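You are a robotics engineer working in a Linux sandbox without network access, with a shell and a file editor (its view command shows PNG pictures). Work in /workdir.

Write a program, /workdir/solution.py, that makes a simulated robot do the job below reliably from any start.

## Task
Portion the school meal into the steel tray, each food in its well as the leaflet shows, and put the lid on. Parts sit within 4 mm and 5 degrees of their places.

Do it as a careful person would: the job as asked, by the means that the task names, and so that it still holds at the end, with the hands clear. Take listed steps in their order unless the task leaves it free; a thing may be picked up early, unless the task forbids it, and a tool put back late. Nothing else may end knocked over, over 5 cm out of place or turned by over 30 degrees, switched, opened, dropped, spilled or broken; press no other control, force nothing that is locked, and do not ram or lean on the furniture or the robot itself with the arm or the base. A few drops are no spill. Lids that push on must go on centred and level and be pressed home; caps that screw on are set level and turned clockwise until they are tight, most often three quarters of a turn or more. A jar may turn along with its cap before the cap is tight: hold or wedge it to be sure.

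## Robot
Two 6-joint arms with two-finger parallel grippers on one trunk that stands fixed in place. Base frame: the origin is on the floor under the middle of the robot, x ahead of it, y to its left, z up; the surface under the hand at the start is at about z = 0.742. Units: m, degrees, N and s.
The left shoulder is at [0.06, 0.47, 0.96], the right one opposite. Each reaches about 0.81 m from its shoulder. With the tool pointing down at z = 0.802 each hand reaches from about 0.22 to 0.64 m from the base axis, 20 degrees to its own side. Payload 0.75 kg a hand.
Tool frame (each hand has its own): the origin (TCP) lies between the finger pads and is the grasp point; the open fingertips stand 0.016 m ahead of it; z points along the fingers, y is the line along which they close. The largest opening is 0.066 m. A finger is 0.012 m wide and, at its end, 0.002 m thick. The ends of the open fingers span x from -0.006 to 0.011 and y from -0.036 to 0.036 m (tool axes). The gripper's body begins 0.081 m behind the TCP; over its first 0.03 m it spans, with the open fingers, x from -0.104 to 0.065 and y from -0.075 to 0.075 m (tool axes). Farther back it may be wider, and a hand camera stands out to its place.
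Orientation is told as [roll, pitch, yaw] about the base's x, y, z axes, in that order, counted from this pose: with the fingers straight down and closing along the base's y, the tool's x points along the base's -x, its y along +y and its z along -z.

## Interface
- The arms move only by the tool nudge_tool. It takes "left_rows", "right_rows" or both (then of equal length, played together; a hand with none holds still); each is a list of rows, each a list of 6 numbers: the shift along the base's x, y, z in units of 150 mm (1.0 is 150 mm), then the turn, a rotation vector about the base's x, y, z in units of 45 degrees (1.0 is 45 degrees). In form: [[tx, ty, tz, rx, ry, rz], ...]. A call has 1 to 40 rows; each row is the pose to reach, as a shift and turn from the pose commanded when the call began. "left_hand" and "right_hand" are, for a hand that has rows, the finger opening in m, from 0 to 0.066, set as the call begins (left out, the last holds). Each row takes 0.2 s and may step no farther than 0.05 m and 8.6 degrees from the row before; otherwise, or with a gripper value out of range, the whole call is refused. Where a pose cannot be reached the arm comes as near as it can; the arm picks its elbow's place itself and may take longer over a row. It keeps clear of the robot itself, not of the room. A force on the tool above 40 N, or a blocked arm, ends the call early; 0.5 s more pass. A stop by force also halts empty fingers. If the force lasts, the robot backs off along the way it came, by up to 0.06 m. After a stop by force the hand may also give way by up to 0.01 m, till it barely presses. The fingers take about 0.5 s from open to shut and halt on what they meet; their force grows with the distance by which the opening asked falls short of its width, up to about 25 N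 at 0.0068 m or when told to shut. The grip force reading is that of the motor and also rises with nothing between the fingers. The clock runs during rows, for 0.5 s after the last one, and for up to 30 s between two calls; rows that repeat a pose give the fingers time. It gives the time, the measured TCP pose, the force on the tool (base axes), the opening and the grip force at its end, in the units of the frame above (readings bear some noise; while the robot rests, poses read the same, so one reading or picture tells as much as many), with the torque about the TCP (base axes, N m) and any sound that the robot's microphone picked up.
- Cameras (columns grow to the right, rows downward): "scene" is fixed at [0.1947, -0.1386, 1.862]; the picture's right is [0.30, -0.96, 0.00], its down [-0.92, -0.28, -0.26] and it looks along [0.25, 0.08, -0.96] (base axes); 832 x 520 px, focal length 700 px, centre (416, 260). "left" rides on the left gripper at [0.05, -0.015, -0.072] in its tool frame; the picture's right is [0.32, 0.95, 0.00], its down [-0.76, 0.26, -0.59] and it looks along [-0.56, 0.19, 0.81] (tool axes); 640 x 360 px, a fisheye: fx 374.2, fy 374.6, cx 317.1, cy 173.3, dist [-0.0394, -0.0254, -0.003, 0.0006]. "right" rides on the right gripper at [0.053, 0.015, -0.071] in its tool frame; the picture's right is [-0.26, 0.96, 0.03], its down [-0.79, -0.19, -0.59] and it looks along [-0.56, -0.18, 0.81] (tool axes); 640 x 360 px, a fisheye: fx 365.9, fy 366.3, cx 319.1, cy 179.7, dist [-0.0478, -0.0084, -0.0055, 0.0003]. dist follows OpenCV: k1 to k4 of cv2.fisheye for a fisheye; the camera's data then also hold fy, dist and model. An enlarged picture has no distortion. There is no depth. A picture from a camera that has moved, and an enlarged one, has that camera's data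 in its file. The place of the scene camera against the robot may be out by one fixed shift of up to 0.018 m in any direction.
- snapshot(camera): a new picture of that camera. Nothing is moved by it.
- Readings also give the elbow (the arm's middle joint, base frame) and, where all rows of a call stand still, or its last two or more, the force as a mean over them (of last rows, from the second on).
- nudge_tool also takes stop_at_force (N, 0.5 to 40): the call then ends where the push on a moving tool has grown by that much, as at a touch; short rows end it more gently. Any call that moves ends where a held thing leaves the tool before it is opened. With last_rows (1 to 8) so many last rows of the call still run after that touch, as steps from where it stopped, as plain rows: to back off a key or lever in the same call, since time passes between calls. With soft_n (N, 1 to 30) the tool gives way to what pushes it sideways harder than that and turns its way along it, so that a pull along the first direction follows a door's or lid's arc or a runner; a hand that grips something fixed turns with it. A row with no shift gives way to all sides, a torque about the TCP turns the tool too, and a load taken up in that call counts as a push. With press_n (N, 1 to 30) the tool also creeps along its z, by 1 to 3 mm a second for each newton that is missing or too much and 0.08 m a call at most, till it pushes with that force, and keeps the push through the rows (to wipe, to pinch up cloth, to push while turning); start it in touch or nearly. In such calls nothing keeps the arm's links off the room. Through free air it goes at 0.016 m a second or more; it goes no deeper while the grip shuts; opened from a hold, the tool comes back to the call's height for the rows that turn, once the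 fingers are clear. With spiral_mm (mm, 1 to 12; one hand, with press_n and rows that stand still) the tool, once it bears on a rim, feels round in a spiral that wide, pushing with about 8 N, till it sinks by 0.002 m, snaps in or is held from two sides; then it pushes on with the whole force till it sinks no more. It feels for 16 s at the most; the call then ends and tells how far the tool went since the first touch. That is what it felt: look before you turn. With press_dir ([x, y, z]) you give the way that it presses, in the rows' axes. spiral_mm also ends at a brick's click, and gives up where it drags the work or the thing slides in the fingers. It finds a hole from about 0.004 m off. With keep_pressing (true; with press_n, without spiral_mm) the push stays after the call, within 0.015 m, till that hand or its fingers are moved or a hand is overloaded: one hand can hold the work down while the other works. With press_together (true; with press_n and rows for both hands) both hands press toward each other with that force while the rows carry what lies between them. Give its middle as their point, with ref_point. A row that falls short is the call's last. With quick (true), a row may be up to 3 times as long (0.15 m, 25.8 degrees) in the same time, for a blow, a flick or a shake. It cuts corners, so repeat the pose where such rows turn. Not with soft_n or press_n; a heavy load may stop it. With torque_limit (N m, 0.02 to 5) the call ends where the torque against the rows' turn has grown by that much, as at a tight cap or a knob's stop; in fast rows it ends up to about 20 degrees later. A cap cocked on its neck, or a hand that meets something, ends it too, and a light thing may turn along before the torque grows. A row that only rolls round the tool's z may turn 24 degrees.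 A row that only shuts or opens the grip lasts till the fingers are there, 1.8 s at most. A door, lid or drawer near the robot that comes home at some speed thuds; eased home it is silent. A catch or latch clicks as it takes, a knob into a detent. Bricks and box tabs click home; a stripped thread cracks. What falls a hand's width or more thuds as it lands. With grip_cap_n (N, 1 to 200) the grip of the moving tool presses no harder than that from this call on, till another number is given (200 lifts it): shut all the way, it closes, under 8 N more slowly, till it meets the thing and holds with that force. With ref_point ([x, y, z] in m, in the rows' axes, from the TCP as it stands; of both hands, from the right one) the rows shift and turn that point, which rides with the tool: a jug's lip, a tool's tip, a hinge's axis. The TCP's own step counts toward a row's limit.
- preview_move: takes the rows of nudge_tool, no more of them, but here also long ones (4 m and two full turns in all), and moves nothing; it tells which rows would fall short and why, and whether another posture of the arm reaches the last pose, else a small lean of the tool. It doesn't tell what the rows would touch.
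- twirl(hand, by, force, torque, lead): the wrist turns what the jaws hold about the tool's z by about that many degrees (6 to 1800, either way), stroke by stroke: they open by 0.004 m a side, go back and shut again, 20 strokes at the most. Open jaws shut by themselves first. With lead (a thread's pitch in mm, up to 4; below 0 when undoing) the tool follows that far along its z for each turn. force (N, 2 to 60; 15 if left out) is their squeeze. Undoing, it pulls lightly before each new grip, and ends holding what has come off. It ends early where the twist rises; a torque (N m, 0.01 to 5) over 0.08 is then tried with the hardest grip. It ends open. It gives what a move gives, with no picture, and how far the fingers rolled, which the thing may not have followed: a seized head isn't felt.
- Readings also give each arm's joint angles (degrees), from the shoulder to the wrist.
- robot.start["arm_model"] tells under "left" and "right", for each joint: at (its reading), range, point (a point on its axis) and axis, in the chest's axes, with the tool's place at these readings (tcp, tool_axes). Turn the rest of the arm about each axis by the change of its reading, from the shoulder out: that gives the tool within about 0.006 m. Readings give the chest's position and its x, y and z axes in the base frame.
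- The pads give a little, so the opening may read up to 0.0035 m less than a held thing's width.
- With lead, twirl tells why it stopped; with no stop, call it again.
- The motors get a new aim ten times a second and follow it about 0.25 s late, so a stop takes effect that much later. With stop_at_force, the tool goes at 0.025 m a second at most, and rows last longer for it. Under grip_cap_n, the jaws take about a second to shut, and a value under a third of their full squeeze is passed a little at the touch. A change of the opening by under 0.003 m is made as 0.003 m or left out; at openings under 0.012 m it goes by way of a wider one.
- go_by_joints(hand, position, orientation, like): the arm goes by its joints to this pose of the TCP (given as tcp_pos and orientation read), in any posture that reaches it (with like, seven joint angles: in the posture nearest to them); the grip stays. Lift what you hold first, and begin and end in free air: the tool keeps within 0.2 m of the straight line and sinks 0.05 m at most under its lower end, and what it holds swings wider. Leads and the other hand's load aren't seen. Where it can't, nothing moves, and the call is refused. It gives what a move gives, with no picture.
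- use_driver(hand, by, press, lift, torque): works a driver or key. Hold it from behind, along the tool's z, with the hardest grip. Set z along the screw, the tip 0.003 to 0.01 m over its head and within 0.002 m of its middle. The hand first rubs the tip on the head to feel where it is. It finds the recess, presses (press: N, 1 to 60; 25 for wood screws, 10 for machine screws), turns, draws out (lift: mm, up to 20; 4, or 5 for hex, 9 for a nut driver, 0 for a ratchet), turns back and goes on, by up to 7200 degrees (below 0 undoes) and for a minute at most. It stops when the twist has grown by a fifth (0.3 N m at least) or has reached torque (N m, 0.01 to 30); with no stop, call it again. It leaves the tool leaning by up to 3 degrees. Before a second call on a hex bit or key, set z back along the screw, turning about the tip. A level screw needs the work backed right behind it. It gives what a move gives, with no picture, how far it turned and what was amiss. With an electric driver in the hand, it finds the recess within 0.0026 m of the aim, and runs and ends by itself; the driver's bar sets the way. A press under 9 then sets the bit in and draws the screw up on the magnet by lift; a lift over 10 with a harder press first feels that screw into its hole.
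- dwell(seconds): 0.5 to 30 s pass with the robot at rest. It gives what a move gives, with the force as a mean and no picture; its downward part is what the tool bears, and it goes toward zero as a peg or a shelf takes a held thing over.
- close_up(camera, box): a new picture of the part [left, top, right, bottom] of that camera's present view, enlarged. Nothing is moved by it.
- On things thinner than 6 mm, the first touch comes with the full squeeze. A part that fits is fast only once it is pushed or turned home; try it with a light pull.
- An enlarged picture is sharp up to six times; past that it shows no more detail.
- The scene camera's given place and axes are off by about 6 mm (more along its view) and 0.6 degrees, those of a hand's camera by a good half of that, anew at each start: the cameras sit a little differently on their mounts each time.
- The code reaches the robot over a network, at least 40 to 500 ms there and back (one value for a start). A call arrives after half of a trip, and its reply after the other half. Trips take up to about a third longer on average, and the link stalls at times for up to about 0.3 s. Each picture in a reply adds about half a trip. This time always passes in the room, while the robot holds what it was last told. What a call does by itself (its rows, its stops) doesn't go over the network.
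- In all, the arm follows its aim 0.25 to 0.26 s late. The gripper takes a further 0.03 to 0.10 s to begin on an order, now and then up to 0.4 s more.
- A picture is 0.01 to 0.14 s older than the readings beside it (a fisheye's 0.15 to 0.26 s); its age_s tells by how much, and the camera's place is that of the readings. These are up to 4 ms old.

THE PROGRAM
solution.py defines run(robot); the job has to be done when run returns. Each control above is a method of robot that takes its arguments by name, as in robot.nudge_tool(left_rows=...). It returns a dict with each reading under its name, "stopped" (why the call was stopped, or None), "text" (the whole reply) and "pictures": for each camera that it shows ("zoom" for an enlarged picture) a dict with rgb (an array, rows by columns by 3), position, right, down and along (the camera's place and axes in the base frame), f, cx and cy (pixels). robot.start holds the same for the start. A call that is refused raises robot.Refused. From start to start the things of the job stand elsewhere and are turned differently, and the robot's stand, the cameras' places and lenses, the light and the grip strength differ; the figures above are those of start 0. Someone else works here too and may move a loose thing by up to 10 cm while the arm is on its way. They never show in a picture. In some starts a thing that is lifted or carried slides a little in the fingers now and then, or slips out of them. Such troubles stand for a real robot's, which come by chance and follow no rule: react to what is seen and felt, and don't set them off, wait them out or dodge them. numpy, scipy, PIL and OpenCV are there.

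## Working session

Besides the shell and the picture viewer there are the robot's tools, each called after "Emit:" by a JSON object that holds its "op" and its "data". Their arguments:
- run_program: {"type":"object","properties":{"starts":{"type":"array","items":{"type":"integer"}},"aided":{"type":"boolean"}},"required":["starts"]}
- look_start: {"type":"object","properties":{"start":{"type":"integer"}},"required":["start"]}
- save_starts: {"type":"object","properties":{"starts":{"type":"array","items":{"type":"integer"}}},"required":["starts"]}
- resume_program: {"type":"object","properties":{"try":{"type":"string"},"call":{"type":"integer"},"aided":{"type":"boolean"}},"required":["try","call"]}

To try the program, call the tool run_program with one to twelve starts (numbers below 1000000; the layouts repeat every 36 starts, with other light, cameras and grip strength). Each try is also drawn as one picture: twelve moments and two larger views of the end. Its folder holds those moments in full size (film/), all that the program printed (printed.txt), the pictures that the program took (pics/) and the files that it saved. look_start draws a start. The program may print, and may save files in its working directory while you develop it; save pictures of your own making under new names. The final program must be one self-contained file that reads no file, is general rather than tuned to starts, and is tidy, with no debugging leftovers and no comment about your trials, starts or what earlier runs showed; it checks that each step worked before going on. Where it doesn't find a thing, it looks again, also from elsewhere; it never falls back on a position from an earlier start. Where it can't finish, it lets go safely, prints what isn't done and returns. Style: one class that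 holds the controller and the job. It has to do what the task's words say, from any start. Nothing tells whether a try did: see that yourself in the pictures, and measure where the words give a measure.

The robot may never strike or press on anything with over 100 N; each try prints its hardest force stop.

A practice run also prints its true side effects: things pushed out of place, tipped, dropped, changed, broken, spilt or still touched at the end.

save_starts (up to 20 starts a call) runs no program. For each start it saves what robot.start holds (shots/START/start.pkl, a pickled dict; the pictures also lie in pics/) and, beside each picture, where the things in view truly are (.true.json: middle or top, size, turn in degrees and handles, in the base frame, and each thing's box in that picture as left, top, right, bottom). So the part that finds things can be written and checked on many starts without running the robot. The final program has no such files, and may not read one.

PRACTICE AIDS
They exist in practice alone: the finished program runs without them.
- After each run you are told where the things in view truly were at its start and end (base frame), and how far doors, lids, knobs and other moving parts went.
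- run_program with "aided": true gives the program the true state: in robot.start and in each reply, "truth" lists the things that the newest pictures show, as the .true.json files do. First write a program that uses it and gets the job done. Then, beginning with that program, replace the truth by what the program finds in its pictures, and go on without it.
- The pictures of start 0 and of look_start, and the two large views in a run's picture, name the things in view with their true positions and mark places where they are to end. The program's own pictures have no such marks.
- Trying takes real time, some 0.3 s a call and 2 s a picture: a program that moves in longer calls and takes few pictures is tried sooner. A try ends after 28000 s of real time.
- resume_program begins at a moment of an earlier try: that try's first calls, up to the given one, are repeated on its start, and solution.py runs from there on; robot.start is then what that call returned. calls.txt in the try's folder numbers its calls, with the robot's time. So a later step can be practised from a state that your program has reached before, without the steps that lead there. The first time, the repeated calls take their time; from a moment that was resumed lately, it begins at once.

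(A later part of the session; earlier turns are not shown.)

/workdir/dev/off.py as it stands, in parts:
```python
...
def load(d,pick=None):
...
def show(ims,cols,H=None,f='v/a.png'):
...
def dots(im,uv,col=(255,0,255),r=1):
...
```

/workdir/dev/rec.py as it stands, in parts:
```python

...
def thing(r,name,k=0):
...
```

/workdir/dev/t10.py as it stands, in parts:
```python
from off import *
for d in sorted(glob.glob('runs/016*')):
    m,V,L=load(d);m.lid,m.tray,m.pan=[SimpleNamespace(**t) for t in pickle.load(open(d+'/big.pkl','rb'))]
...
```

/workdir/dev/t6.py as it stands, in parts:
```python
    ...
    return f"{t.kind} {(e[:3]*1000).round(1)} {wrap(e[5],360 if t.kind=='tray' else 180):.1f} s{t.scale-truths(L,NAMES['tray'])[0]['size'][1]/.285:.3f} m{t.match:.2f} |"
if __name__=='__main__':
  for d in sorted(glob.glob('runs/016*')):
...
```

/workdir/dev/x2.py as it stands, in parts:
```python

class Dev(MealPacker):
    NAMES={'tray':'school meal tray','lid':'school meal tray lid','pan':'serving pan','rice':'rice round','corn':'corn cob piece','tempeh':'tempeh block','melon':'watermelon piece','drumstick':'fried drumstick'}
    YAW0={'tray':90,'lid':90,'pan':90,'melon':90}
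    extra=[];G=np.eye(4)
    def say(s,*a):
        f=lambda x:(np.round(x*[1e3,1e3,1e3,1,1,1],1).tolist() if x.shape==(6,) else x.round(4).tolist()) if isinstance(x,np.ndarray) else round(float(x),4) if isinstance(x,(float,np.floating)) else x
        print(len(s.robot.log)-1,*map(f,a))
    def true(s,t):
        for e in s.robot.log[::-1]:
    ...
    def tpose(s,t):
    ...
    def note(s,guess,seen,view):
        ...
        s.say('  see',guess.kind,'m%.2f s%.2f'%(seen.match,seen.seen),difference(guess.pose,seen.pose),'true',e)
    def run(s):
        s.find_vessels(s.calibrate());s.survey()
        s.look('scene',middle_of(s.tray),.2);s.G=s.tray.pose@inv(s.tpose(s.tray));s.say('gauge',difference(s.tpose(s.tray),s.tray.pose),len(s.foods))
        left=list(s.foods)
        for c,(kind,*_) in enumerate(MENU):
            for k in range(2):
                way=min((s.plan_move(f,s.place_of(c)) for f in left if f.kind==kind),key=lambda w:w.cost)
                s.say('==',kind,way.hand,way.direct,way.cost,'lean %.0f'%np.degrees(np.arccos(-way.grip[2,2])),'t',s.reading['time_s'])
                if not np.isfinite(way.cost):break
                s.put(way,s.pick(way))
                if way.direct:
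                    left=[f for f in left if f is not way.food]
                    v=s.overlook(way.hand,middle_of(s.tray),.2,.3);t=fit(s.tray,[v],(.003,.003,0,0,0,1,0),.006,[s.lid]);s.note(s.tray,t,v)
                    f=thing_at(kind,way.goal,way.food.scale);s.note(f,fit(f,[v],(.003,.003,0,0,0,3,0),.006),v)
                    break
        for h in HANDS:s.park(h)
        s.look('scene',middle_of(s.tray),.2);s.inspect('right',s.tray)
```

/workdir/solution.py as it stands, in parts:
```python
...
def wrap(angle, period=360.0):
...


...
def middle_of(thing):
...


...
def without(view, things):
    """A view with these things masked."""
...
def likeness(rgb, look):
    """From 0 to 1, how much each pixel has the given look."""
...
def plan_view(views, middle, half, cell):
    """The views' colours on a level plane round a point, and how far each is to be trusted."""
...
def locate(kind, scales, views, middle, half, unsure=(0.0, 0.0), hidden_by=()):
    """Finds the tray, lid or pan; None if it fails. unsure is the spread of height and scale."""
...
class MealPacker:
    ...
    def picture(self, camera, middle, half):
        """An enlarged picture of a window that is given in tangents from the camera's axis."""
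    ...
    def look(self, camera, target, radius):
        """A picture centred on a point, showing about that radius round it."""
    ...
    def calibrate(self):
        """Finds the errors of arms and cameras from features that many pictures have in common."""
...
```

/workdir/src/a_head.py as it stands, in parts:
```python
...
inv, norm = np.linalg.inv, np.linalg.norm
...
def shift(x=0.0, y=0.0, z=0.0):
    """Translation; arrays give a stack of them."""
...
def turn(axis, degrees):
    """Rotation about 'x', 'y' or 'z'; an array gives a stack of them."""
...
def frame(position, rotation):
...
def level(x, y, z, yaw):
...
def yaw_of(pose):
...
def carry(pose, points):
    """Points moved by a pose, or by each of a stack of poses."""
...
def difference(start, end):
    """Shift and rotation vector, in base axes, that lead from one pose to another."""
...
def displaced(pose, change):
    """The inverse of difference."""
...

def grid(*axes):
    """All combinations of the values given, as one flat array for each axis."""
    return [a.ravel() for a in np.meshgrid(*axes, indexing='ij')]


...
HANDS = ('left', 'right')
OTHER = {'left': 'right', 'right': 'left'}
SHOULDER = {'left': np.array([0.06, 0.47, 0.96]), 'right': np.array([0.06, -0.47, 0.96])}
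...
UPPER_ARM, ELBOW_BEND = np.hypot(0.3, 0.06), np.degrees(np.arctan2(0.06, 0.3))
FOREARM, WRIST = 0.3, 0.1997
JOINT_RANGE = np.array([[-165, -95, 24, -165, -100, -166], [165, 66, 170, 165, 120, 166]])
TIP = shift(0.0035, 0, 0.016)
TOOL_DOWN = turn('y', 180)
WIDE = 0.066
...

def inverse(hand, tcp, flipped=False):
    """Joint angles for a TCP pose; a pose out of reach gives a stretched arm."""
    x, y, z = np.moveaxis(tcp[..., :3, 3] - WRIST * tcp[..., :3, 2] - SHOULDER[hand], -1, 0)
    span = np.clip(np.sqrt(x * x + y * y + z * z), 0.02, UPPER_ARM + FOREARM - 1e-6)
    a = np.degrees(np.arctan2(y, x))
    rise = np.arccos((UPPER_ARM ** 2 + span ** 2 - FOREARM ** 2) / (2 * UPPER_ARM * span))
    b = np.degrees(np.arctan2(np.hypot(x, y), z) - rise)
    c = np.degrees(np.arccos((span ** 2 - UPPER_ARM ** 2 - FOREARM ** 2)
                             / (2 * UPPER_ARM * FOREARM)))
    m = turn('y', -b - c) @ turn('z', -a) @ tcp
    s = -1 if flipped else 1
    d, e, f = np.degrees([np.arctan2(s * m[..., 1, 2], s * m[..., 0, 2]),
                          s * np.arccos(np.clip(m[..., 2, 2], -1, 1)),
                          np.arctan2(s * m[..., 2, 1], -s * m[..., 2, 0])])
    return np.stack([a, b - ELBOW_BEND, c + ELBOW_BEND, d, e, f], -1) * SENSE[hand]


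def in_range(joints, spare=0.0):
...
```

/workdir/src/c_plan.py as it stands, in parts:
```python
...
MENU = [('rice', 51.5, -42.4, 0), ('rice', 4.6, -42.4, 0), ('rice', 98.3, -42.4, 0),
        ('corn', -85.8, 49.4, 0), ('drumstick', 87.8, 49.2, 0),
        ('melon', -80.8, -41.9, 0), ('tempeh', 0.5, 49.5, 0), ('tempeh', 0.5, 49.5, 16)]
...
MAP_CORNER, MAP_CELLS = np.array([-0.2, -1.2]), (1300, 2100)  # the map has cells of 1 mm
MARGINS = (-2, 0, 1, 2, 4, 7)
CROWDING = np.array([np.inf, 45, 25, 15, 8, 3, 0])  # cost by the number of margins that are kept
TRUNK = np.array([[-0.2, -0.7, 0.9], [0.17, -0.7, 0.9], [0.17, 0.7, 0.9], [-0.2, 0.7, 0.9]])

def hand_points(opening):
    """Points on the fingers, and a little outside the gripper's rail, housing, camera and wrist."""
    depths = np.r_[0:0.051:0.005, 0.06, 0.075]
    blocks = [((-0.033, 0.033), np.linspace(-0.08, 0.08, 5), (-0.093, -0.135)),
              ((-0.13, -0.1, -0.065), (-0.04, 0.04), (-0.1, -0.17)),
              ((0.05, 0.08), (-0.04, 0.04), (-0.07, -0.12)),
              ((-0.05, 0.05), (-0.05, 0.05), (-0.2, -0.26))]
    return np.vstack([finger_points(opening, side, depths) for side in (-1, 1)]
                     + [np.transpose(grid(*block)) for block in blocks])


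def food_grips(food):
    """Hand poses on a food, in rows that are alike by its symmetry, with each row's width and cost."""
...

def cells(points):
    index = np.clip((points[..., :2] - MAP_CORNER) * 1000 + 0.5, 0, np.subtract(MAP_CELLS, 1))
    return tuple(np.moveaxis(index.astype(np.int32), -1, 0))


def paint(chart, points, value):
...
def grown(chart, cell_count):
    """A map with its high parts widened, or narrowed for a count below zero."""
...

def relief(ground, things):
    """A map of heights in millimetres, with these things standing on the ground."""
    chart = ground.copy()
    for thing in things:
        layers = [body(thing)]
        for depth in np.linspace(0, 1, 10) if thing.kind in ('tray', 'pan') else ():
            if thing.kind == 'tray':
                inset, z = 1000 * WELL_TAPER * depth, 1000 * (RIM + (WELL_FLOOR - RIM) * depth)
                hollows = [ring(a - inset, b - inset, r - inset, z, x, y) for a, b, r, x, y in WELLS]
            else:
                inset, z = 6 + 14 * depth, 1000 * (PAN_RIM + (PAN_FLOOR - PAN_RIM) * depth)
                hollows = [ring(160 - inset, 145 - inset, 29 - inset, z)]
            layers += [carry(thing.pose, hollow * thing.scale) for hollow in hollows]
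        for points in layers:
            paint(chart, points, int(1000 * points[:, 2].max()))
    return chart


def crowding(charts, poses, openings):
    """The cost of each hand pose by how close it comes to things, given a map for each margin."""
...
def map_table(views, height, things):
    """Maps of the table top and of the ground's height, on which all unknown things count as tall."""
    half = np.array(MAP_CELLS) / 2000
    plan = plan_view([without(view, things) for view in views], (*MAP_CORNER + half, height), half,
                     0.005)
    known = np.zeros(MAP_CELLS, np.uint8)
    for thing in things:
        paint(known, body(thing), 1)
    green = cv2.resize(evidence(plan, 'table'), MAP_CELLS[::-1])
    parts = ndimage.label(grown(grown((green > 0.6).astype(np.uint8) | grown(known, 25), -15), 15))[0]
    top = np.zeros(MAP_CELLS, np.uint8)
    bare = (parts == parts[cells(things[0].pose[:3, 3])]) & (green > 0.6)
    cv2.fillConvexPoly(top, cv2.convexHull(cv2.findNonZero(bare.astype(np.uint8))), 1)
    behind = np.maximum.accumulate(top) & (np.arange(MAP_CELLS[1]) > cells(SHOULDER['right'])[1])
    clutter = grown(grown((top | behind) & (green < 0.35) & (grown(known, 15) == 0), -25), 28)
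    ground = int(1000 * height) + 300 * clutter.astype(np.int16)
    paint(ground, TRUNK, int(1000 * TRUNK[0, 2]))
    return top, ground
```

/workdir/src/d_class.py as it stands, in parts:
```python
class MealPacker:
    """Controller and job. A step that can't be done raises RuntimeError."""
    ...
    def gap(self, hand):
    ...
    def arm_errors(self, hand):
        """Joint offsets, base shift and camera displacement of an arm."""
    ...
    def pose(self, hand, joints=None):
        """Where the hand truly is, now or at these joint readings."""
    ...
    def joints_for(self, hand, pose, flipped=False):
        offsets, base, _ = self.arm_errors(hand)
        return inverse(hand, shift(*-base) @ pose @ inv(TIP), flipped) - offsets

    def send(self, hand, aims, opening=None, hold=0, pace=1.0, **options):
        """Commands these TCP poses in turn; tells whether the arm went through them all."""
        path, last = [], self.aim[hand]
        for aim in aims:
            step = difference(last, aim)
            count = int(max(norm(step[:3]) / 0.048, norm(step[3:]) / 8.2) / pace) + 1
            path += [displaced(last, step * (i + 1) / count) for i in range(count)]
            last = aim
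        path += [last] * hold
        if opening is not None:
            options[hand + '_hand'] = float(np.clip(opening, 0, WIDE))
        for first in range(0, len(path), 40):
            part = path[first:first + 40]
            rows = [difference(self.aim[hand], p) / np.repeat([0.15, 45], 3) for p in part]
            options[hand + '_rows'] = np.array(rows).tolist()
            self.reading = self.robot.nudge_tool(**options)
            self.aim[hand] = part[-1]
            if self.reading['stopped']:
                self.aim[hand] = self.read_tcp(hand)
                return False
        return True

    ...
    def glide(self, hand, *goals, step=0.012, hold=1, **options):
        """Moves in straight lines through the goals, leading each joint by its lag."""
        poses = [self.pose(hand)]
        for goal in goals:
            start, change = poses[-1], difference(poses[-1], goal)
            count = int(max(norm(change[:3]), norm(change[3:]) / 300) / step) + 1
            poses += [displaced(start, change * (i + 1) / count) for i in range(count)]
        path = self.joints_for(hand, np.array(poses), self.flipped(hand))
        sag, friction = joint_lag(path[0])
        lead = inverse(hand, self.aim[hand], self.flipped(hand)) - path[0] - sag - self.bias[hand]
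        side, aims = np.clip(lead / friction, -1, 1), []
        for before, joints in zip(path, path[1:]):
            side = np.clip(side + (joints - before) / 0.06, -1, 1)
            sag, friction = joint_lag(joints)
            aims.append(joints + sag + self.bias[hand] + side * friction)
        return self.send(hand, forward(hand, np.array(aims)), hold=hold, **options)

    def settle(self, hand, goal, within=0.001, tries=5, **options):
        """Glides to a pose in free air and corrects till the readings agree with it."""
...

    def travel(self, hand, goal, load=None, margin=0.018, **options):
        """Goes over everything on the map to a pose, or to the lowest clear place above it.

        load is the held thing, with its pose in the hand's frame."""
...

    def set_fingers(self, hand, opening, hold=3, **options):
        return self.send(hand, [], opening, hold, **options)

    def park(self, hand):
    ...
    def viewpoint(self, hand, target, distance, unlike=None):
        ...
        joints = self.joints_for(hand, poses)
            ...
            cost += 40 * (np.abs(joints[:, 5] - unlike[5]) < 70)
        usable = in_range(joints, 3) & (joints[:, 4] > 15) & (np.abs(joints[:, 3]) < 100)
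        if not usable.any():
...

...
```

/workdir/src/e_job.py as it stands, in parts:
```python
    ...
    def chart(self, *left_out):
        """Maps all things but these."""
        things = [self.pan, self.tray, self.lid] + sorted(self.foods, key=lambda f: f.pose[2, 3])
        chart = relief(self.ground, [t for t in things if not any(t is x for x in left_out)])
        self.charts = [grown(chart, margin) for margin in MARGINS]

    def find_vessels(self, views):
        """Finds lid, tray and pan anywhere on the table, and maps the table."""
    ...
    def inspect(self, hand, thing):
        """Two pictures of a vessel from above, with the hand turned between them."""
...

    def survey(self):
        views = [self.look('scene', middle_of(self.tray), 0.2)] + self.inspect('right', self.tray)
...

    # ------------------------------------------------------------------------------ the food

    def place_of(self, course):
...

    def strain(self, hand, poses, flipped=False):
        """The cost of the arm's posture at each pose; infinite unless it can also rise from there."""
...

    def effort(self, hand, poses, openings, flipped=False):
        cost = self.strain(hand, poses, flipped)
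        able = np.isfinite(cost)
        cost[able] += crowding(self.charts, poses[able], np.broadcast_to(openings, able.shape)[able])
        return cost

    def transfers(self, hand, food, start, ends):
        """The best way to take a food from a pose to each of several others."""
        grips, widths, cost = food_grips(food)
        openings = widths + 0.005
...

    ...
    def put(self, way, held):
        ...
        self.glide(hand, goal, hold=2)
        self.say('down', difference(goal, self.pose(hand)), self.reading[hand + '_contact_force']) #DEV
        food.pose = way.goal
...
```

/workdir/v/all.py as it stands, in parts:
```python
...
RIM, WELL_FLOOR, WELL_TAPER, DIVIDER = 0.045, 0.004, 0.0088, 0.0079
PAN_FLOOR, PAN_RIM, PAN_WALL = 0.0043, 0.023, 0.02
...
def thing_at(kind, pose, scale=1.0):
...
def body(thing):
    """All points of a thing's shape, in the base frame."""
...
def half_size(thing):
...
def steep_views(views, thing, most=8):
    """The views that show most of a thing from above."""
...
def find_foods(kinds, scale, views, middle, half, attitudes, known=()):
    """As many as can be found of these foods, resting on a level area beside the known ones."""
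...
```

View /workdir/v/a.png

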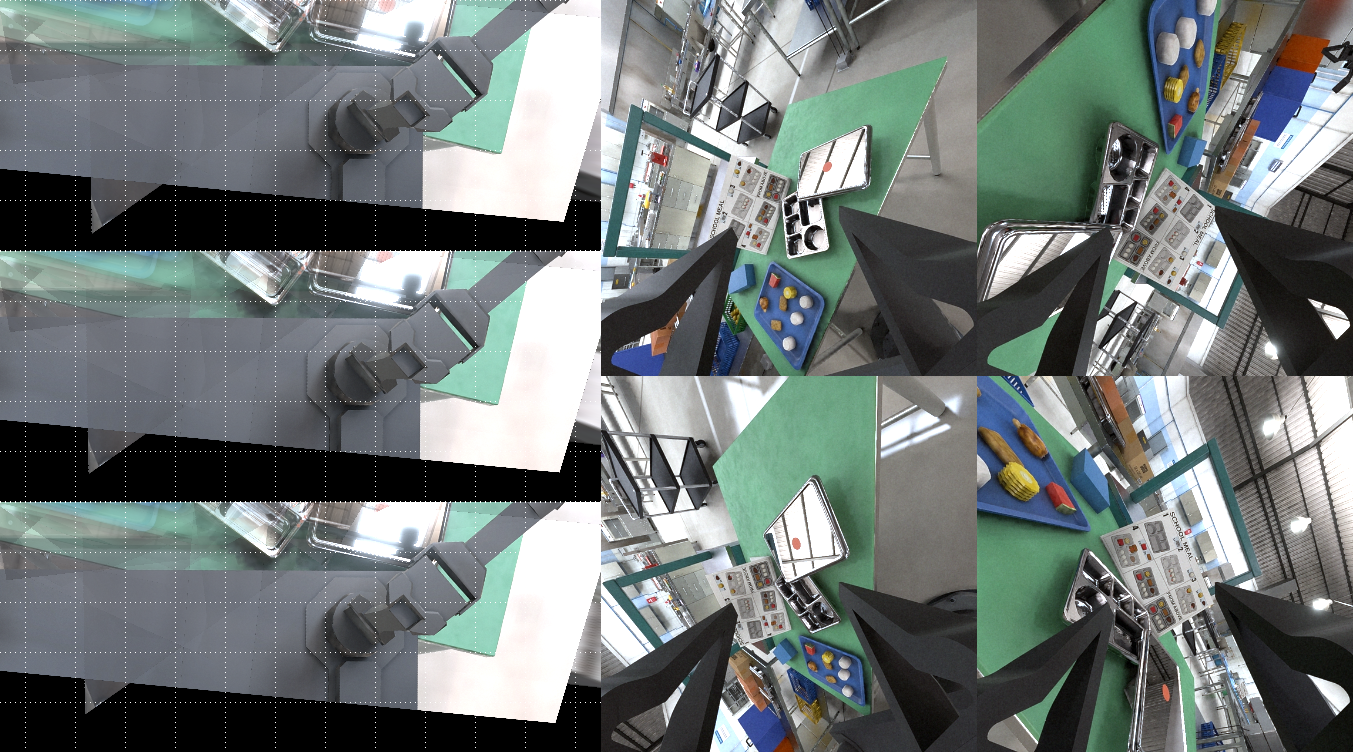

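```bash
cd /workdir && python - <<'E'
s=open('src/a_head.py').read()
s=s.replace('''def inverse(hand, tcp, flipped=False):
    """Joint angles for a TCP pose; a pose out of reach gives a stretched arm."""''','''def inverse(hand, tcp, flipped=False, longest=UPPER_ARM + FOREARM - 1e-6):
    """Joint angles for a TCP pose; for one out of reach, those that come nearest."""''').replace("0.02, UPPER_ARM + FOREARM - 1e-6)\n    a =","0.02, longest)\n    a =")
s=s.replace('''def grid(''','''def between(start, end, count):
    """So many poses on the straight way from start to end, without the start."""
    change = difference(start, end)
    return [displaced(start, change * (i + 1) / count) for i in range(count)]


def grid(''')
open('src/a_head.py','w').write(s)

s=open('src/d_class.py').read()
s=s.replace("@ inv(TIP), flipped) - offsets","@ inv(TIP), flipped, 0.6035) - offsets")
s=s.replace("path += [displaced(last, step * (i + 1) / count) for i in range(count)]","path += between(last, aim, count)")
s=s.replace('''            start, change = poses[-1], difference(poses[-1], goal)
''','''            change = difference(poses[-1], goal)
''').replace("poses += [displaced(start, change * (i + 1) / count) for i in range(count)]","poses += between(poses[-1], goal, count)")
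a=s.index("    def travel(");b=s.index("    def set_fingers")
s=s[:a]+'''    def travel(self, hand, goal, load=None, margin=0.018, flipped=False, straight=False, **options):
        """Goes over everything on the map to a pose, or to the lowest clear place above it.

        load is the held thing, with its pose in the hand's frame."""
        start, end = self.joints(hand), self.joints_for(hand, goal, flipped)
        count = int(np.abs(end - start) @ [0.3, 0.2, 0.2, 0.1, 0.1, 0.13]) + 2
        if straight:
            poses = np.array([self.pose(hand)] + between(self.pose(hand), goal, count))
        else:
            poses = self.pose(hand, np.linspace(start, end, count))
        points = carry(poses, np.vstack([hand_points(WIDE)] + ([underside(load)] if load else [])))
        below = self.skyline[cells(points)] / 1000
        heights = poses[:, 2, 3] + np.maximum(below + margin - points[..., 2], 0).max(1)
        poses[:, 2, 3] = np.minimum(np.maximum.accumulate(heights),
                                    np.maximum.accumulate(heights[::-1])[::-1])
        return self.glide(hand, *poses, step=0.035, hold=3, **options)

'''+s[b:]
open('src/d_class.py','w').write(s)

s=open('src/c_plan.py').read()
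s=s.replace("TRUNK = np.array([[-0.2, -0.7, 0.9], [0.17, -0.7, 0.9], [0.17, 0.7, 0.9], [-0.2, 0.7, 0.9]])","""TRUNK = np.transpose(grid((-0.2, 0.165), (-0.6, 0.6), [0.915]))
# The lid is taken from the side, one finger over and one under it.
SIDEWAYS = turn('y', 90) @ turn('z', 90)
BITE, DROOP, SKIRT = 0.046, 3.0, 0.006
PITCHES = np.array([[18, 8], [30, 14], [42, 20]])  # of the hand: open, and shut on the lid""")
s=s.replace("((-0.05, 0.05), (-0.05, 0.05), (-0.2, -0.26))]","((-0.04, 0.04), (-0.04, 0.04), (-0.2, -0.25))]")
s=s.replace('''def cells(points):''','''def vessel_grips(vessel):
    """Hand poses that pinch one of the tray's dividers or the pan's wall, and their costs."""
    if vessel.kind == 'tray':
        spots = np.array([(x, DIVIDER, 0) for x in (0, 0.02, 0.075, 0.1)]
                         + [(x, 0.045, 90) for x in (-0.0447, 0.0447)])
        height, cant = RIM - 0.016, 0
    else:
        along = np.linspace(-0.1, 0.1, 7)
        spots = np.array([spot for a in along for s in (-1, 1)
                          for spot in ((a * 1.15, s * 0.134, 90 + 90 * s), (s * 0.149, a, 90 * s))])
        height, cant = 0.01, 20
    spot, flip, lean = grid(range(len(spots)), (0, 180), np.arange(-40, 41, 10))
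    x, y, yaw = spots[spot].T
    return (level(x * vessel.scale, y * vessel.scale, height * vessel.scale, yaw) @ turn('x', cant)
            @ TOOL_DOWN @ turn('y', lean) @ turn('z', flip)), (lean / 10) ** 2


def lid_grips(lid):
    """Ways to take the lid, each with a frame on its edge whose x points inward."""
    side, along, heading, roll = grid((0, 90, 180, 270), np.linspace(-0.1, 0.1, 11),
                                      np.arange(-30, 31, 15), (0, 180))
    depth, length = half_size(lid)[np.array([side // 90 % 2, 1 - side // 90 % 2])]
    lever = along * np.cos(np.radians(heading)) + depth * np.sin(np.radians(heading))
    return [SimpleNamespace(edge=turn('z', side[i]) @ shift(-depth[i], along[i]), across=2 * depth[i],
                            heading=heading[i], roll=roll[i],
                            cost=(heading[i] / 8) ** 2 + (lever[i] / 0.012) ** 2)
            for i in np.flatnonzero((np.abs(lever) < 0.05) & (np.abs(along) < length - 0.045))]


def at_edge(grip, x, z, pitch, opening=WIDE):
    """The hand's pose in the frame of the lid's edge, with its lower fingertip at x and z."""
    return (turn('z', grip.heading) @ shift(x, 0, z) @ turn('y', pitch) @ shift(z=opening / 2)
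            @ SIDEWAYS @ turn('z', grip.roll))


def taking_lid(grip, pitches):
    """Hand poses in the lid's frame: before its edge, under it, and bearing it."""
    slope, _ = np.radians(pitches)
    return grip.edge @ at_edge(
        grip, np.array([-0.03, BITE * np.cos(slope), BITE]),
        np.array([-0.01, -0.004 - BITE * np.sin(slope), 0.0028 * pitches[1] - 0.014]), pitches[[0, 0, 1]])


def hinged(grip, tilt):
    """The lid's pose relative to its seat, when it is tilted up about the rim opposite the grip."""
    hinge = grip.edge @ shift(grip.across - 0.005, 0, SKIRT)
    return hinge @ turn('y', tilt) @ inv(hinge)


def leaving_lid(grip, pitches):
    """Hand poses in the frame of the lid's seat: holding it hinged up, lowering it, and clear."""
    holding = hinged(grip, pitches[1] + DROOP) @ grip.edge @ at_edge(grip, BITE, 0.003, -DROOP, 0.009)
    lowered = at_edge(grip, 0.035, SKIRT + 0.0055, pitches[0])
    return np.array([shift(z=-0.004) @ holding, grip.edge @ lowered, grip.edge @ shift(-0.05) @ lowered])


def underside(thing, part=1.0):
    """Points all over a thing's foot."""
    x, y = grid(*[np.linspace(-part, part, int(h / 0.012) + 2) * h for h in half_size(thing)[:2]])
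    return carry(thing.pose, np.c_[x, y, 0 * x])


def stretch(hand, wrists, spare=0.0):
    """The cost of having the wrist at these points; infinite where it can't also rise from there."""
    span = spare + np.maximum(*[norm(wrists + [0, 0, up] - SHOULDER[hand], axis=-1) for up in (0, 0.06)])
    roomy = norm((wrists - SHOULDER[hand])[..., :2], axis=-1) > 0.15 + spare
    return np.where(roomy & (span < 0.6), 600 * np.maximum(span - 0.589, 0), np.inf)


def wrist_of(poses):
    return (poses @ inv(TIP) @ shift(z=-WRIST))[..., :3, 3]


def cells(points):''')
s=s.replace("(grown(known, 15) == 0), -25), 28)","(grown(known, 15) == 0), -25), 33)")
open('src/c_plan.py','w').write(s)

s=open('src/e_job.py').read()
s=s.replace('''        chart = relief(self.ground, [t for t in things if not any(t is x for x in left_out)])
        self.charts = [grown(chart, margin) for margin in MARGINS]
''','''        chart = relief(self.ground.min(), [t for t in things if not any(t is x for x in left_out)])
        self.charts = [grown(np.maximum(chart, self.ground), margin) for margin in MARGINS]
        self.skyline = np.maximum(grown(chart, 18), grown(self.ground, -8))
''').replace("things = [self.pan, self.tray, self.lid] + sorted(self.foods, key=lambda f: f.pose[2, 3])","things = [self.pan, self.tray] + sorted(self.foods + [self.lid], key=lambda t: t.pose[2, 3])")
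a=s.index("    def strain(");b=s.index("    def transfers")
s=s[:a]+'''    def effort(self, hand, poses, openings, flipped=False):
        """The cost of each hand pose, by the arm's posture and by nearness to things on the map."""
        joints = self.joints_for(hand, poses, flipped)
        cost = stretch(hand, wrist_of(poses) - self.arm_errors(hand)[1]) + np.abs(joints[..., 5]) / 200
        able = np.isfinite(cost) & in_range(joints) & (np.abs(joints[..., 4]) > 10)
        cost[able] += crowding(self.charts, poses[able], np.broadcast_to(openings, able.shape)[able])
        return np.where(able, cost, np.inf)

'''+s[b:]
open('src/e_job.py','w').write(s)
s=open('src/c_plan.py').read()
s=s.replace('''def relief(ground, things):
    """A map of heights in millimetres, with these things standing on the ground."""
    chart = ground.copy()
''','''def relief(table, things):
    """A map of heights in millimetres, with these things standing on a table of that height."""
    chart = np.full(MAP_CELLS, table, np.int16)
''')
open('src/c_plan.py','w').write(s)
s=open('src/a_head.py').read()
s=s.replace("[[-165, -95, 24, -165, -100, -166], [165, 66, 170, 165, 120, 166]]","[[-165, -95, 15, -165, -99, -166], [165, 67.5, 170, 165, 119, 166]]")
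open('src/a_head.py','w').write(s)
s=open('src/d_class.py').read()
s=s.replace("usable = in_range(joints, 3) & (joints[:, 4] > 15) & (np.abs(joints[:, 3]) < 100)","usable = (in_range(joints, 3) & (joints[:, 2] > 29) & (joints[:, 4] > 15)\n                  & (np.abs(joints[:, 3]) < 100))")
open('src/d_class.py','w').write(s)
E
cat > src/f_slide.py <<'E'

    # ------------------------------------------------------------------ sliding tray and pan

    def slide_paths(self, vessel, yaws):
        """All clear ways along which a vessel can slide on the table, as rows of poses."""
        self.chart(vessel, *self.foods)
        blocked = (grown(self.charts[-1], 5) > self.ground.min()).astype(np.uint8)
        x, y, yaw, late = grid(*[np.arange(-0.24, 0.241, 0.015)] * 2, yaws, (1, 3))
        share = np.linspace(0.125, 1, 8)
        foot = carry(inv(vessel.pose), underside(vessel))
        rim = foot[np.any(np.abs(foot[:, :2]) > 0.99 * half_size(vessel)[:2], 1)]
        ends = shift(x, y) @ vessel.pose @ turn('z', yaw)
        clear = (self.table_top[cells(carry(ends, 0.8 * rim))].all(1) & ((late == 1) | (yaw != 0))
                 & ~blocked[cells(carry(ends, rim))].any(1))
        x, y, yaw, late = (a[clear, None] for a in (x, y, yaw, late))
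        paths = shift(x * share, y * share) @ vessel.pose @ turn('z', yaw * share ** late)
        paint(blocked, underside(vessel, 1.03), 0)
        return paths[~blocked[cells(carry(paths, rim))].any((1, 2))]

    def slide_grip(self, vessel, path):
        """Cost, hand and grip of the best way to draw a vessel along a path."""
        grips, cost = vessel_grips(vessel)
        move, arm = difference(vessel.pose, path[-1]), (vessel.pose @ grips - vessel.pose)[:, :3, 3]
        heading = move[:3] / (norm(move[:3]) + 0.01)
        cost = (cost + 300 * norm(np.cross(arm, heading)[:, 2:], axis=1)
                + 5 * abs(move[5]) * norm(arm[:, :2], axis=1) + 150 * np.maximum(-arm @ heading, 0))
        self.chart(vessel)
        ways = []
        for hand in HANDS:
            poses = np.array([vessel.pose, path[3], path[-1]])[:, None] @ grips
            steady = np.abs(np.diff(self.joints_for(hand, poses), axis=0)).max((0, 2)) < 120
            total = np.where(steady, cost + self.effort(hand, poses, 0.035).max(0), np.inf)
            ways.append((total.min(), hand, grips[total.argmin()]))
        return min(ways, key=lambda way: way[0])

    def slide(self, vessel, path):
        cost, hand, grip = self.slide_grip(vessel, path)
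        self.say('slide', vessel.kind, hand, cost, difference(vessel.pose, path[-1]), grip[:3, 3]) #DEV
        self.chart()
        self.park(OTHER[hand])
        self.travel(hand, vessel.pose @ grip, opening=0.035)
        self.settle(hand, vessel.pose @ grip, 0.002)
        self.set_fingers(hand, 0, hold=4, grip_cap_n=200)
        self.say('pinch', self.gap(hand), self.reading[hand + '_contact_force']) #DEV
        self.glide(hand, *path @ grip, step=0.008)
        self.say('slid', self.gap(hand), self.reading[hand + '_contact_force']) #DEV
        self.set_fingers(hand, 0.035)
        self.glide(hand, shift(z=0.05) @ self.pose(hand))
        vessel.pose = path[-1]
        self.chart()

    def serving_costs(self, poses):
        """For each pose of the tray, the cost to the right hand of filling all its wells."""
        tray, served, total = self.tray, [], 0
        for course, (kind, *_) in enumerate(MENU):
            food = thing_at(kind, self.place_of(course), tray.scale)
            grips, widths, cost = food_grips(food)
            chart = relief(self.ground.min(), [tray] + served)
            hands = (food.pose @ grips).reshape(-1, 4, 4)
            cost = (crowding([grown(chart, margin) for margin in MARGINS], hands,
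                             np.repeat(widths + 0.005, grips.shape[1])) + np.repeat(cost, grips.shape[1]))
            wrists = carry(poses @ inv(tray.pose), wrist_of(hands[cost < 70]))
            total += np.minimum((stretch('right', wrists, 0.006) + cost[cost < 70]).min(1), 300)
            served.append(food)
        return total

    def plan_tray(self):
        """The path to a better place for the tray, or None if it is well placed."""
        tray, home = self.tray, self.tray.pose
        paths = self.slide_paths(tray, np.arange(-120, 121, 10))
        stays = np.any(np.abs(paths[:, -1] - home).max((1, 2)) < 1e-6)
        paths = np.r_[[[home] * 8], paths]
        way, spin = norm((paths[:, -1] - home)[:, :3, 3], axis=1), yaw_of(inv(home) @ paths[:, -1])
        costs = self.serving_costs(paths[:, -1]) + 150 * way + 0.2 * np.abs(spin)
        costs[0] += -25 if stays else 60
        best, lowest = 0, np.inf
        self.plan_log = [round(float(costs[0])), len(paths)] #DEV
        for _ in range(40):
            i = costs.argmin()
            if costs[i] >= lowest - 10:
                break
            cost = costs[i] + (0.5 * self.slide_grip(tray, paths[i])[0] if i else 0)
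            tray.pose = paths[i, -1]
            lid_costs = [way.cost for way in self.lid_ways()] + [150] * 8
            tray.pose = home
            cost += np.mean(lid_costs[:8])
            if cost < lowest:
                best, lowest = i, cost
                self.plan_log[2:] = [_, round(float(costs[i])), np.round(lid_costs[:8:7]), round(float(cost))] #DEV
            alike = (norm((paths[:, -1] - paths[i, -1])[:, :3, 3], axis=1) < 0.03) & (abs(spin - spin[i]) < 5)
            costs[alike if i else 0] = np.inf
        return paths[best] if best else None
E
cat > src/g_lid.py <<'E'

    # ------------------------------------------------------------------------------- the lid

    def lid_ways(self):
        """The ways in which the right hand can take the lid and put it on, cheapest first."""
        grips = lid_grips(self.lid)
        seats = self.tray.pose @ shift(z=RIM * self.tray.scale - SKIRT) @ turn('z', np.array([0, 180]))
        taking = self.lid.pose @ np.array([[taking_lid(g, p) for p in PITCHES] for g in grips])
        leaving = np.array([[leaving_lid(g, p) for p in PITCHES] for g in grips])
        self.chart(self.lid)
        costs = [[self.sequence_costs(taking, flipped)] for flipped in (False, True)]
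        for chart in self.charts:
            paint(chart, underside(self.lid, 0.85), int(1000 * (self.lid.pose[2, 3] + SKIRT)))
            paint(chart, underside(self.tray, 1.08), int(self.ground.min()))
        ways = []
        for flipped, seat in product((False, True), seats):
            take, leave = costs[flipped][0], self.sequence_costs(seat @ leaving, flipped)
            for i in np.flatnonzero(np.isfinite(take.min(1) + leave.min(1))):
                first, last = taking[i, take[i].argmin(), -1], seat @ leaving[i, leave[i].argmin(), 0]
                joints = self.joints_for('right', shift(z=0.04) @ [first] + 0, flipped)
                joints = self.joints_for('right', shift(z=0.04) @ np.array([first] + between(first, last, 6)), flipped)
                turning = np.abs(np.diff(joints, axis=0)).max()
                if in_range(joints).all() and turning < 45:
                    ways.append(SimpleNamespace(
                        cost=grips[i].cost + take[i].min() + leave[i].min() + turning / 5, grip=grips[i],
                        seat=seat, flipped=flipped, taking=PITCHES[take[i].argmin()],
                        leaving=PITCHES[leave[i].argmin()]))
        return sorted(ways, key=lambda way: way.cost)

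    def sequence_costs(self, poses, flipped):
        """The cost of each sequence of poses, by grip and pitch."""
        steady = np.abs(np.diff(self.joints_for('right', poses, flipped), axis=2)).max((2, 3)) < 60
        cost = self.effort('right', poses, WIDE, flipped).max(2) + [0, 5, 14]
        return np.where(steady, cost, np.inf)
E
sed -i '/@ \[first\] + 0, flipped/d' src/g_lid.py
cat > dev/t11.py <<'E'
from off import *
T=[]
def world(d):
    f=d+'/world.pkl'
    if not os.path.exists(f):
        m,V,L=load(d,lambda i,n:n<32);m.find_vessels(V[:24])
        m.foods=find_foods([k for k,*_ in MENU],m.tray.scale,steep_views(V,m.pan,4),m.pan.pose[:3,3]+[0,0,PAN_FLOOR],(.19,.19),[np.eye(4)])
        pickle.dump({k:v for k,v in vars(m).items() if k not in('robot','charts','skyline','extra')},open(f,'wb'))
    m=MealPacker.__new__(MealPacker);vars(m).update(pickle.load(open(f,'rb')));m.chart();return m
def pic(m,ghost=(),hands=()):
    m.chart();im=np.clip((m.charts[1]-m.ground.min())*3+60*m.table_top+20,0,255).astype(np.uint8);im=cv2.cvtColor(im,cv2.COLOR_GRAY2RGB)
    for t in ghost:cv2.polylines(im,[cv2.convexHull(np.c_[cells(body(t))[::-1]])],True,(255,255,0),4)
    for h,c in zip(hands,[(255,0,0),(0,255,255)]*9):dots(im,np.c_[cells(carry(h,hand_points(WIDE)))[::-1]],c,6)
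    return cv2.resize(im[1150:200:-1,1700:100:-1],None,fx=.25,fy=.25,interpolation=cv2.INTER_AREA)
if __name__=='__main__':
  for d in sys.argv[1:] or sorted(glob.glob('runs/016*')):
    m=world(d);t0=time.time();p=m.plan_tray();g=[thing_at('tray',m.tray.pose,m.tray.scale)]
    if p is not None:m.tray.pose=p[-1]
    W=m.lid_ways();w=W and W[0];n=int(d.split('start')[1])
    print(n%36,m.plan_log,(difference(g[0].pose,m.tray.pose)*[1e3,1e3,1,1,1,1])[[0,1,5]].round(),len(W),w and (int(w.grip.heading),int(w.grip.roll),w.flipped,int(w.taking[0]),int(w.leaving[0])),round(time.time()-t0,1))
    T.append(pic(m,g,[m.lid.pose@taking_lid(w.grip,w.taking)[1],w.seat@leaving_lid(w.grip,w.leaving)[1]] if W else []));cv2.putText(T[-1],str(n%36),(4,20),0,.7,(255,128,0),2)
  show(T,4)
E
cd dev; python t11.py
```

```text
7 [94, 182, 0, 45, array([11., 27.]), 67] [-45.  60. -10.] 53 (15, 0, False, 18, 18) 4.2
11 [-1, 839, 0, -1, array([11., 14.]), 11] [0. 0. 0.] 39 (-15, 180, True, 18, 30) 1.4
15 [703, 648, 0, 56, array([ 8., 11.]), 69] [-105.    0.   40.] 86 (0, 180, True, 18, 30) 1.4
16 [124, 220, 0, 56, array([15., 23.]), 77] [-90.  45. -20.] 41 (-15, 180, True, 18, 30) 1.7
17 [83, 92, 19, 47, array([ 8., 11.]), 59] [-30.  45. -80.] 69 (0, 0, False, 18, 30) 9.0
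22 [83, 205, 3, 40, array([24., 32.]), 69] [-45.  75. -20.] 68 (-30, 0, True, 30, 18) 8.8
25 [86, 4, 0, 36, array([18., 28.]), 60] [-30.  30.  20.] 11 (0, 0, False, 18, 42) 1.6
26 [88, 1467, 0, 25, array([13., 24.]), 46] [-45.   0.   0.] 43 (15, 0, False, 18, 30) 9.9
29 [393, 390, 0, 46, array([ 7., 11.]), 56] [-90.  45.   0.] 106 (-15, 180, True, 18, 18) 1.2
32 [83, 113, 0, 32, array([16., 19.]), 52] [ 15.  30. -20.] 62 (0, 0, False, 18, 42) 5.8
2 [641, 884, 1, 65, array([5., 7.]), 76] [-90. -60.  90.] 64 (-15, 0, False, 18, 18) 2.1
14 [1346, 112, 32, 1346, array([ 8., 27.]), 1365] [0. 0. 0.] 9 (0, 0, True, 18, 18) 12.6
```

View /workdir/v/a.png

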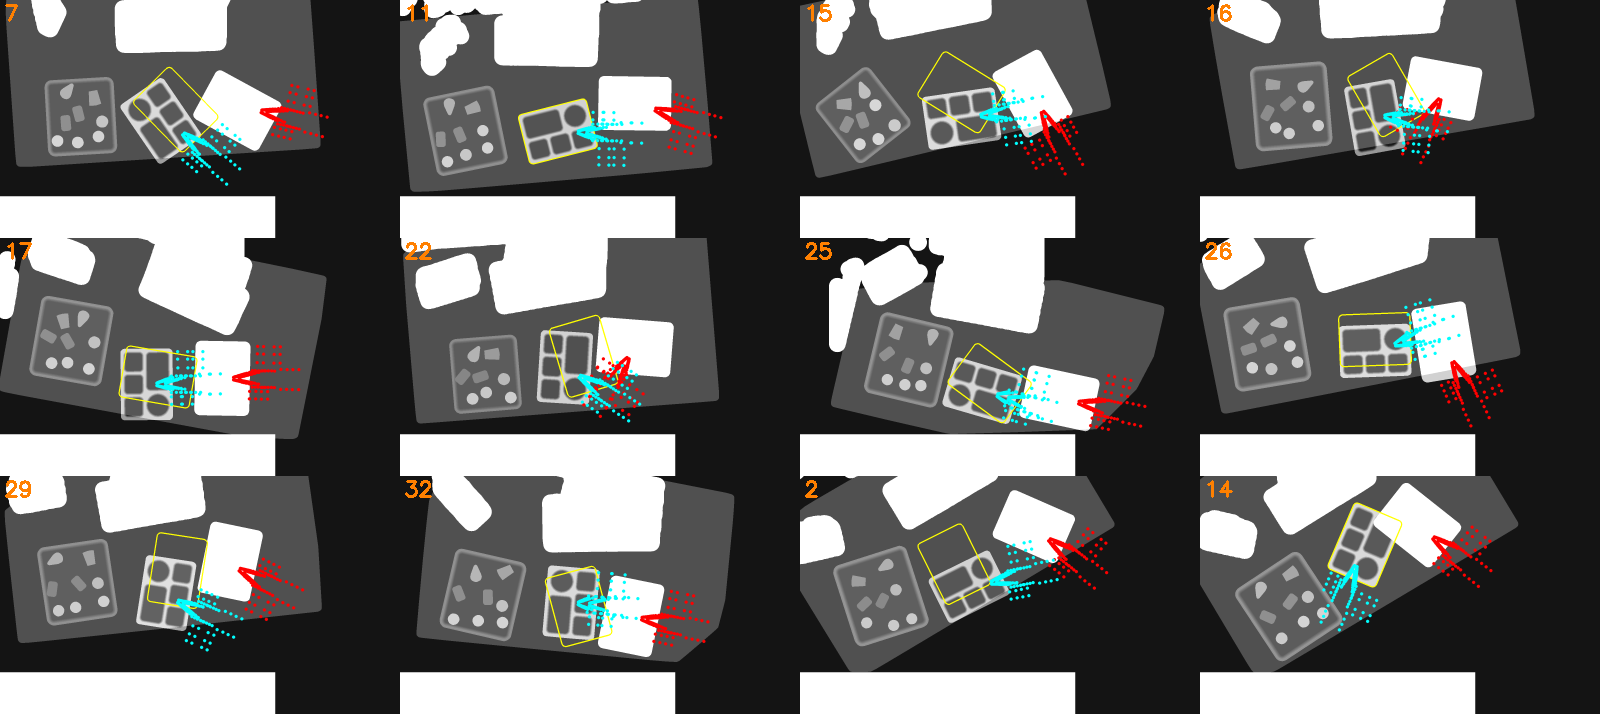

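```bash
cd /workdir && python - <<'E'
s=open('src/c_plan.py').read()
s=s.replace('''                         + [(x, 0.045, 90) for x in (-0.0447, 0.0447)])''','''                         + [(x, 0.045, 90) for x in (-0.137, -0.0447, 0.0447, 0.137)]
                         + [(x, -0.044, 90) for x in (-0.137, 0.137)]
                         + [(0, 0.098, 0), (0, -0.098, 0)])''').replace("pinch one of the tray's dividers or the pan's wall","pinch the tray's rim or dividers, or the pan's wall")
open('src/c_plan.py','w').write(s)
s=open('src/e_job.py').read()
a=s.index("    def survey(");b=s.index("    # ------------------------------------------------------------------------------ the food")
s=s[:a]+'''    def refind(self, hand, vessel):
        """Measures a vessel near its last known place; gives the pictures."""
        views = self.inspect(hand, vessel)
        self.park(hand)
        views.append(self.look('scene', middle_of(vessel), 0.24))
        cover = [self.lid] if vessel is self.tray else []
        found = locate(vessel.kind, [vessel.scale], views, vessel.pose[:3, 3], (0.3, 0.3),
                       (0.002, 0.005), cover)
        if not found:
            raise RuntimeError(f'the {vessel.kind} is not where it was')
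        self.note(vessel, found, None) #DEV
        vessel.pose, vessel.scale = found.pose, found.scale
        self.chart()
        return views

    def survey(self):
        self.refind('right', self.tray)
        views = self.refind('left', self.pan)
        self.foods = find_foods([kind for kind, *_ in MENU], self.tray.scale, views,
                                self.pan.pose[:3, 3] + [0, 0, PAN_FLOOR], (0.19, 0.19), [np.eye(4)])

'''+s[b:]
open('src/e_job.py','w').write(s)
E
cat >> src/g_lid.py <<'E'

    def way_under_lid(self, views):
        """Looks under the lid till it finds a place that its stand leaves free; the hand waits there."""
        plan_middle = [*self.lid.pose[:2, 3], self.tray.pose[2, 3]]
        strip = np.transpose(grid(np.linspace(0, BITE + 0.012, 15), np.linspace(-0.02, 0.02, 11), [0]))
        ways, views, last = self.lid_ways(), [without(view, [self.lid]) for view in views], None
        if not ways:
            raise RuntimeError('the lid is out of reach')
        for _ in range(8):
            plan = plan_view(views, plan_middle, (0.2, 0.2), 0.002)
            bare = np.max([np.where(trust > 0, likeness(rgb, 'table') > 0.5, -1)
                           for rgb, trust in plan.layers], 0)
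            for way in ways:
                points = carry(self.lid.pose @ way.grip.edge @ turn('z', way.grip.heading), strip)
                under = bare[tuple(((points - plan.points[0, 0])[:, :2] / plan.cell).astype(int).T)]
                way.risk = 300 * np.mean(under == 0) + 30 * np.mean(under < 0)
            way = min(ways, key=lambda way: way.cost + way.risk - 5 * (way is last))
            self.say('under', way.cost, way.risk, last and last.risk, way.grip.edge[:2, 3], way.grip.heading, way.grip.roll, way.flipped, way.taking, way.leaving) #DEV
            if way is last:
                return way
            before = self.lid.pose @ taking_lid(way.grip, way.taking)[0]
            self.chart()
            self.travel('right', before, flipped=way.flipped, opening=WIDE)
            self.settle('right', before, 0.002)
            self.say('before', difference(before, self.pose('right')), self.joints('right') - self.joints_for('right', before, way.flipped) > 5) #DEV
            views.append(without(self.picture('right', (0, -0.3), 1.1), [self.lid]))
            last = way
        raise RuntimeError('no free place was found under the lid')

    def take_lid(self, way):
        """Takes the lid off its stand; gives it with its pose in the hand's frame."""
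        _, under, bearing = self.lid.pose @ taking_lid(way.grip, way.taking)
        self.glide('right', under, step=0.008)
        self.glide('right', bearing, step=0.005)
        self.set_fingers('right', 0, hold=7, grip_cap_n=7)
        self.set_fingers('right', 0, grip_cap_n=200)
        self.say('shut', self.gap('right'), self.reading['right_grip_force'], difference(bearing, self.pose('right'))) #DEV
        self.glide('right', shift(z=0.04) @ bearing, step=0.006)
        return thing_at('lid', inv(way.grip.edge @ at_edge(way.grip, BITE, 0.003, -DROOP, 0.009)), self.lid.scale)

    def put_lid(self, way, held):
        inward = (way.seat @ way.grip.edge)[:3, 0]
        self.chart()
        hooked = way.seat @ hinged(way.grip, way.leaving[1] + DROOP)
        self.peek('lifted', held) #DEV
        self.travel('right', shift(*0.006 * inward) @ hooked @ inv(held.pose), held, 0.012, way.flipped, True)
        held = self.peek('over', held, True) #DEV
        hooked = shift(z=-0.004) @ hooked @ inv(held.pose)
        self.settle('right', shift(*0.006 * inward + [0, 0, 0.02]) @ hooked)
        self.glide('right', shift(*0.006 * inward) @ hooked, step=0.004)
        self.peek('down', held) #DEV
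        self.settle('right', shift(*-0.001 * inward) @ hooked, tries=2)
        self.peek('hooked', held) #DEV
        self.set_fingers('right', WIDE, hold=4)
        self.peek('open') #DEV
        self.glide('right', way.seat @ leaving_lid(way.grip, way.leaving)[1], step=0.004)
        self.peek('low') #DEV
        self.glide('right', way.seat @ leaving_lid(way.grip, way.leaving)[2], step=0.004)
        self.peek('out') #DEV
        self.lid.pose = way.seat
        self.chart()
E
python - <<'E'
s=open('/workdir/dev/x2.py').read()
open('/workdir/dev/x0.py','w').write(s[:s.index('    def run(s)')].replace('class Dev(','class Base('))
E
cat > dev/x4.py <<'E'

class Dev(Base):
    def peek(s,tag,held=None,use=False):
        s.look('scene',middle_of(s.tray),.24)
        if use:
            s.picture('right',(0,-.3),1.1)
        l=s.true(s.lid);t=s.true(s.tray)
        if l is None:return held
        T=s.G@s.tpose(s.lid);rel=difference(np.eye(4),inv(s.tray.pose)@T);rel[5]=wrap(rel[5],180);rel[3]=l['tilt']
        o=[]
        if held:
            P=s.pose('right')@held.pose;mid=shift(z=.0075);e=difference(P@mid,T@mid);e[3:]=np.degrees(np.arccos(P[2,2])),l['tilt'],wrap(yaw_of(T)-yaw_of(P),180)
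            if use:held=thing_at('lid',inv(s.pose('right'))@displaced(P,e*[1,1,1,0,0,1]),held.scale)
            e[:3]=(P@s.way.grip.edge)[:3,:3].T@e[:3];o=['held',e]
        s.say(tag,rel,'tray',t and difference(s.tray.pose,s.G@s.tpose(s.tray)),*o,s.reading['right_contact_force'],s.reading.get('sound',''))
        return held
    def run(s):
        s.find_vessels(s.calibrate());s.look('scene',middle_of(s.tray),.2);s.G=s.tray.pose@inv(s.tpose(s.tray))
        for _ in range(3):
            p=s.plan_tray();s.say(s.plan_log)
            if p is not None:s.slide(s.tray,p)
            if p is not None or _==0:s.refind('right',s.tray);s.G=s.tray.pose@inv(s.tpose(s.tray))
            if p is None:break
        s.lid.scale=s.tray.scale
        s.way=s.way_under_lid(s.refind('right',s.lid))
        s.put_lid(s.way,s.take_lid(s.way))
        s.inspect('right',s.lid);s.park('right');s.peek('end')
E
cat > b.sh <<'E'
#!/bin/sh
cd /workdir; cat src/*.py dev/x0.py dev/$1.py dev/rec.py > solution.py; python -m py_compile solution.py
E
chmod +x b.sh; ./b.sh x4
```

```text
(no output)
```

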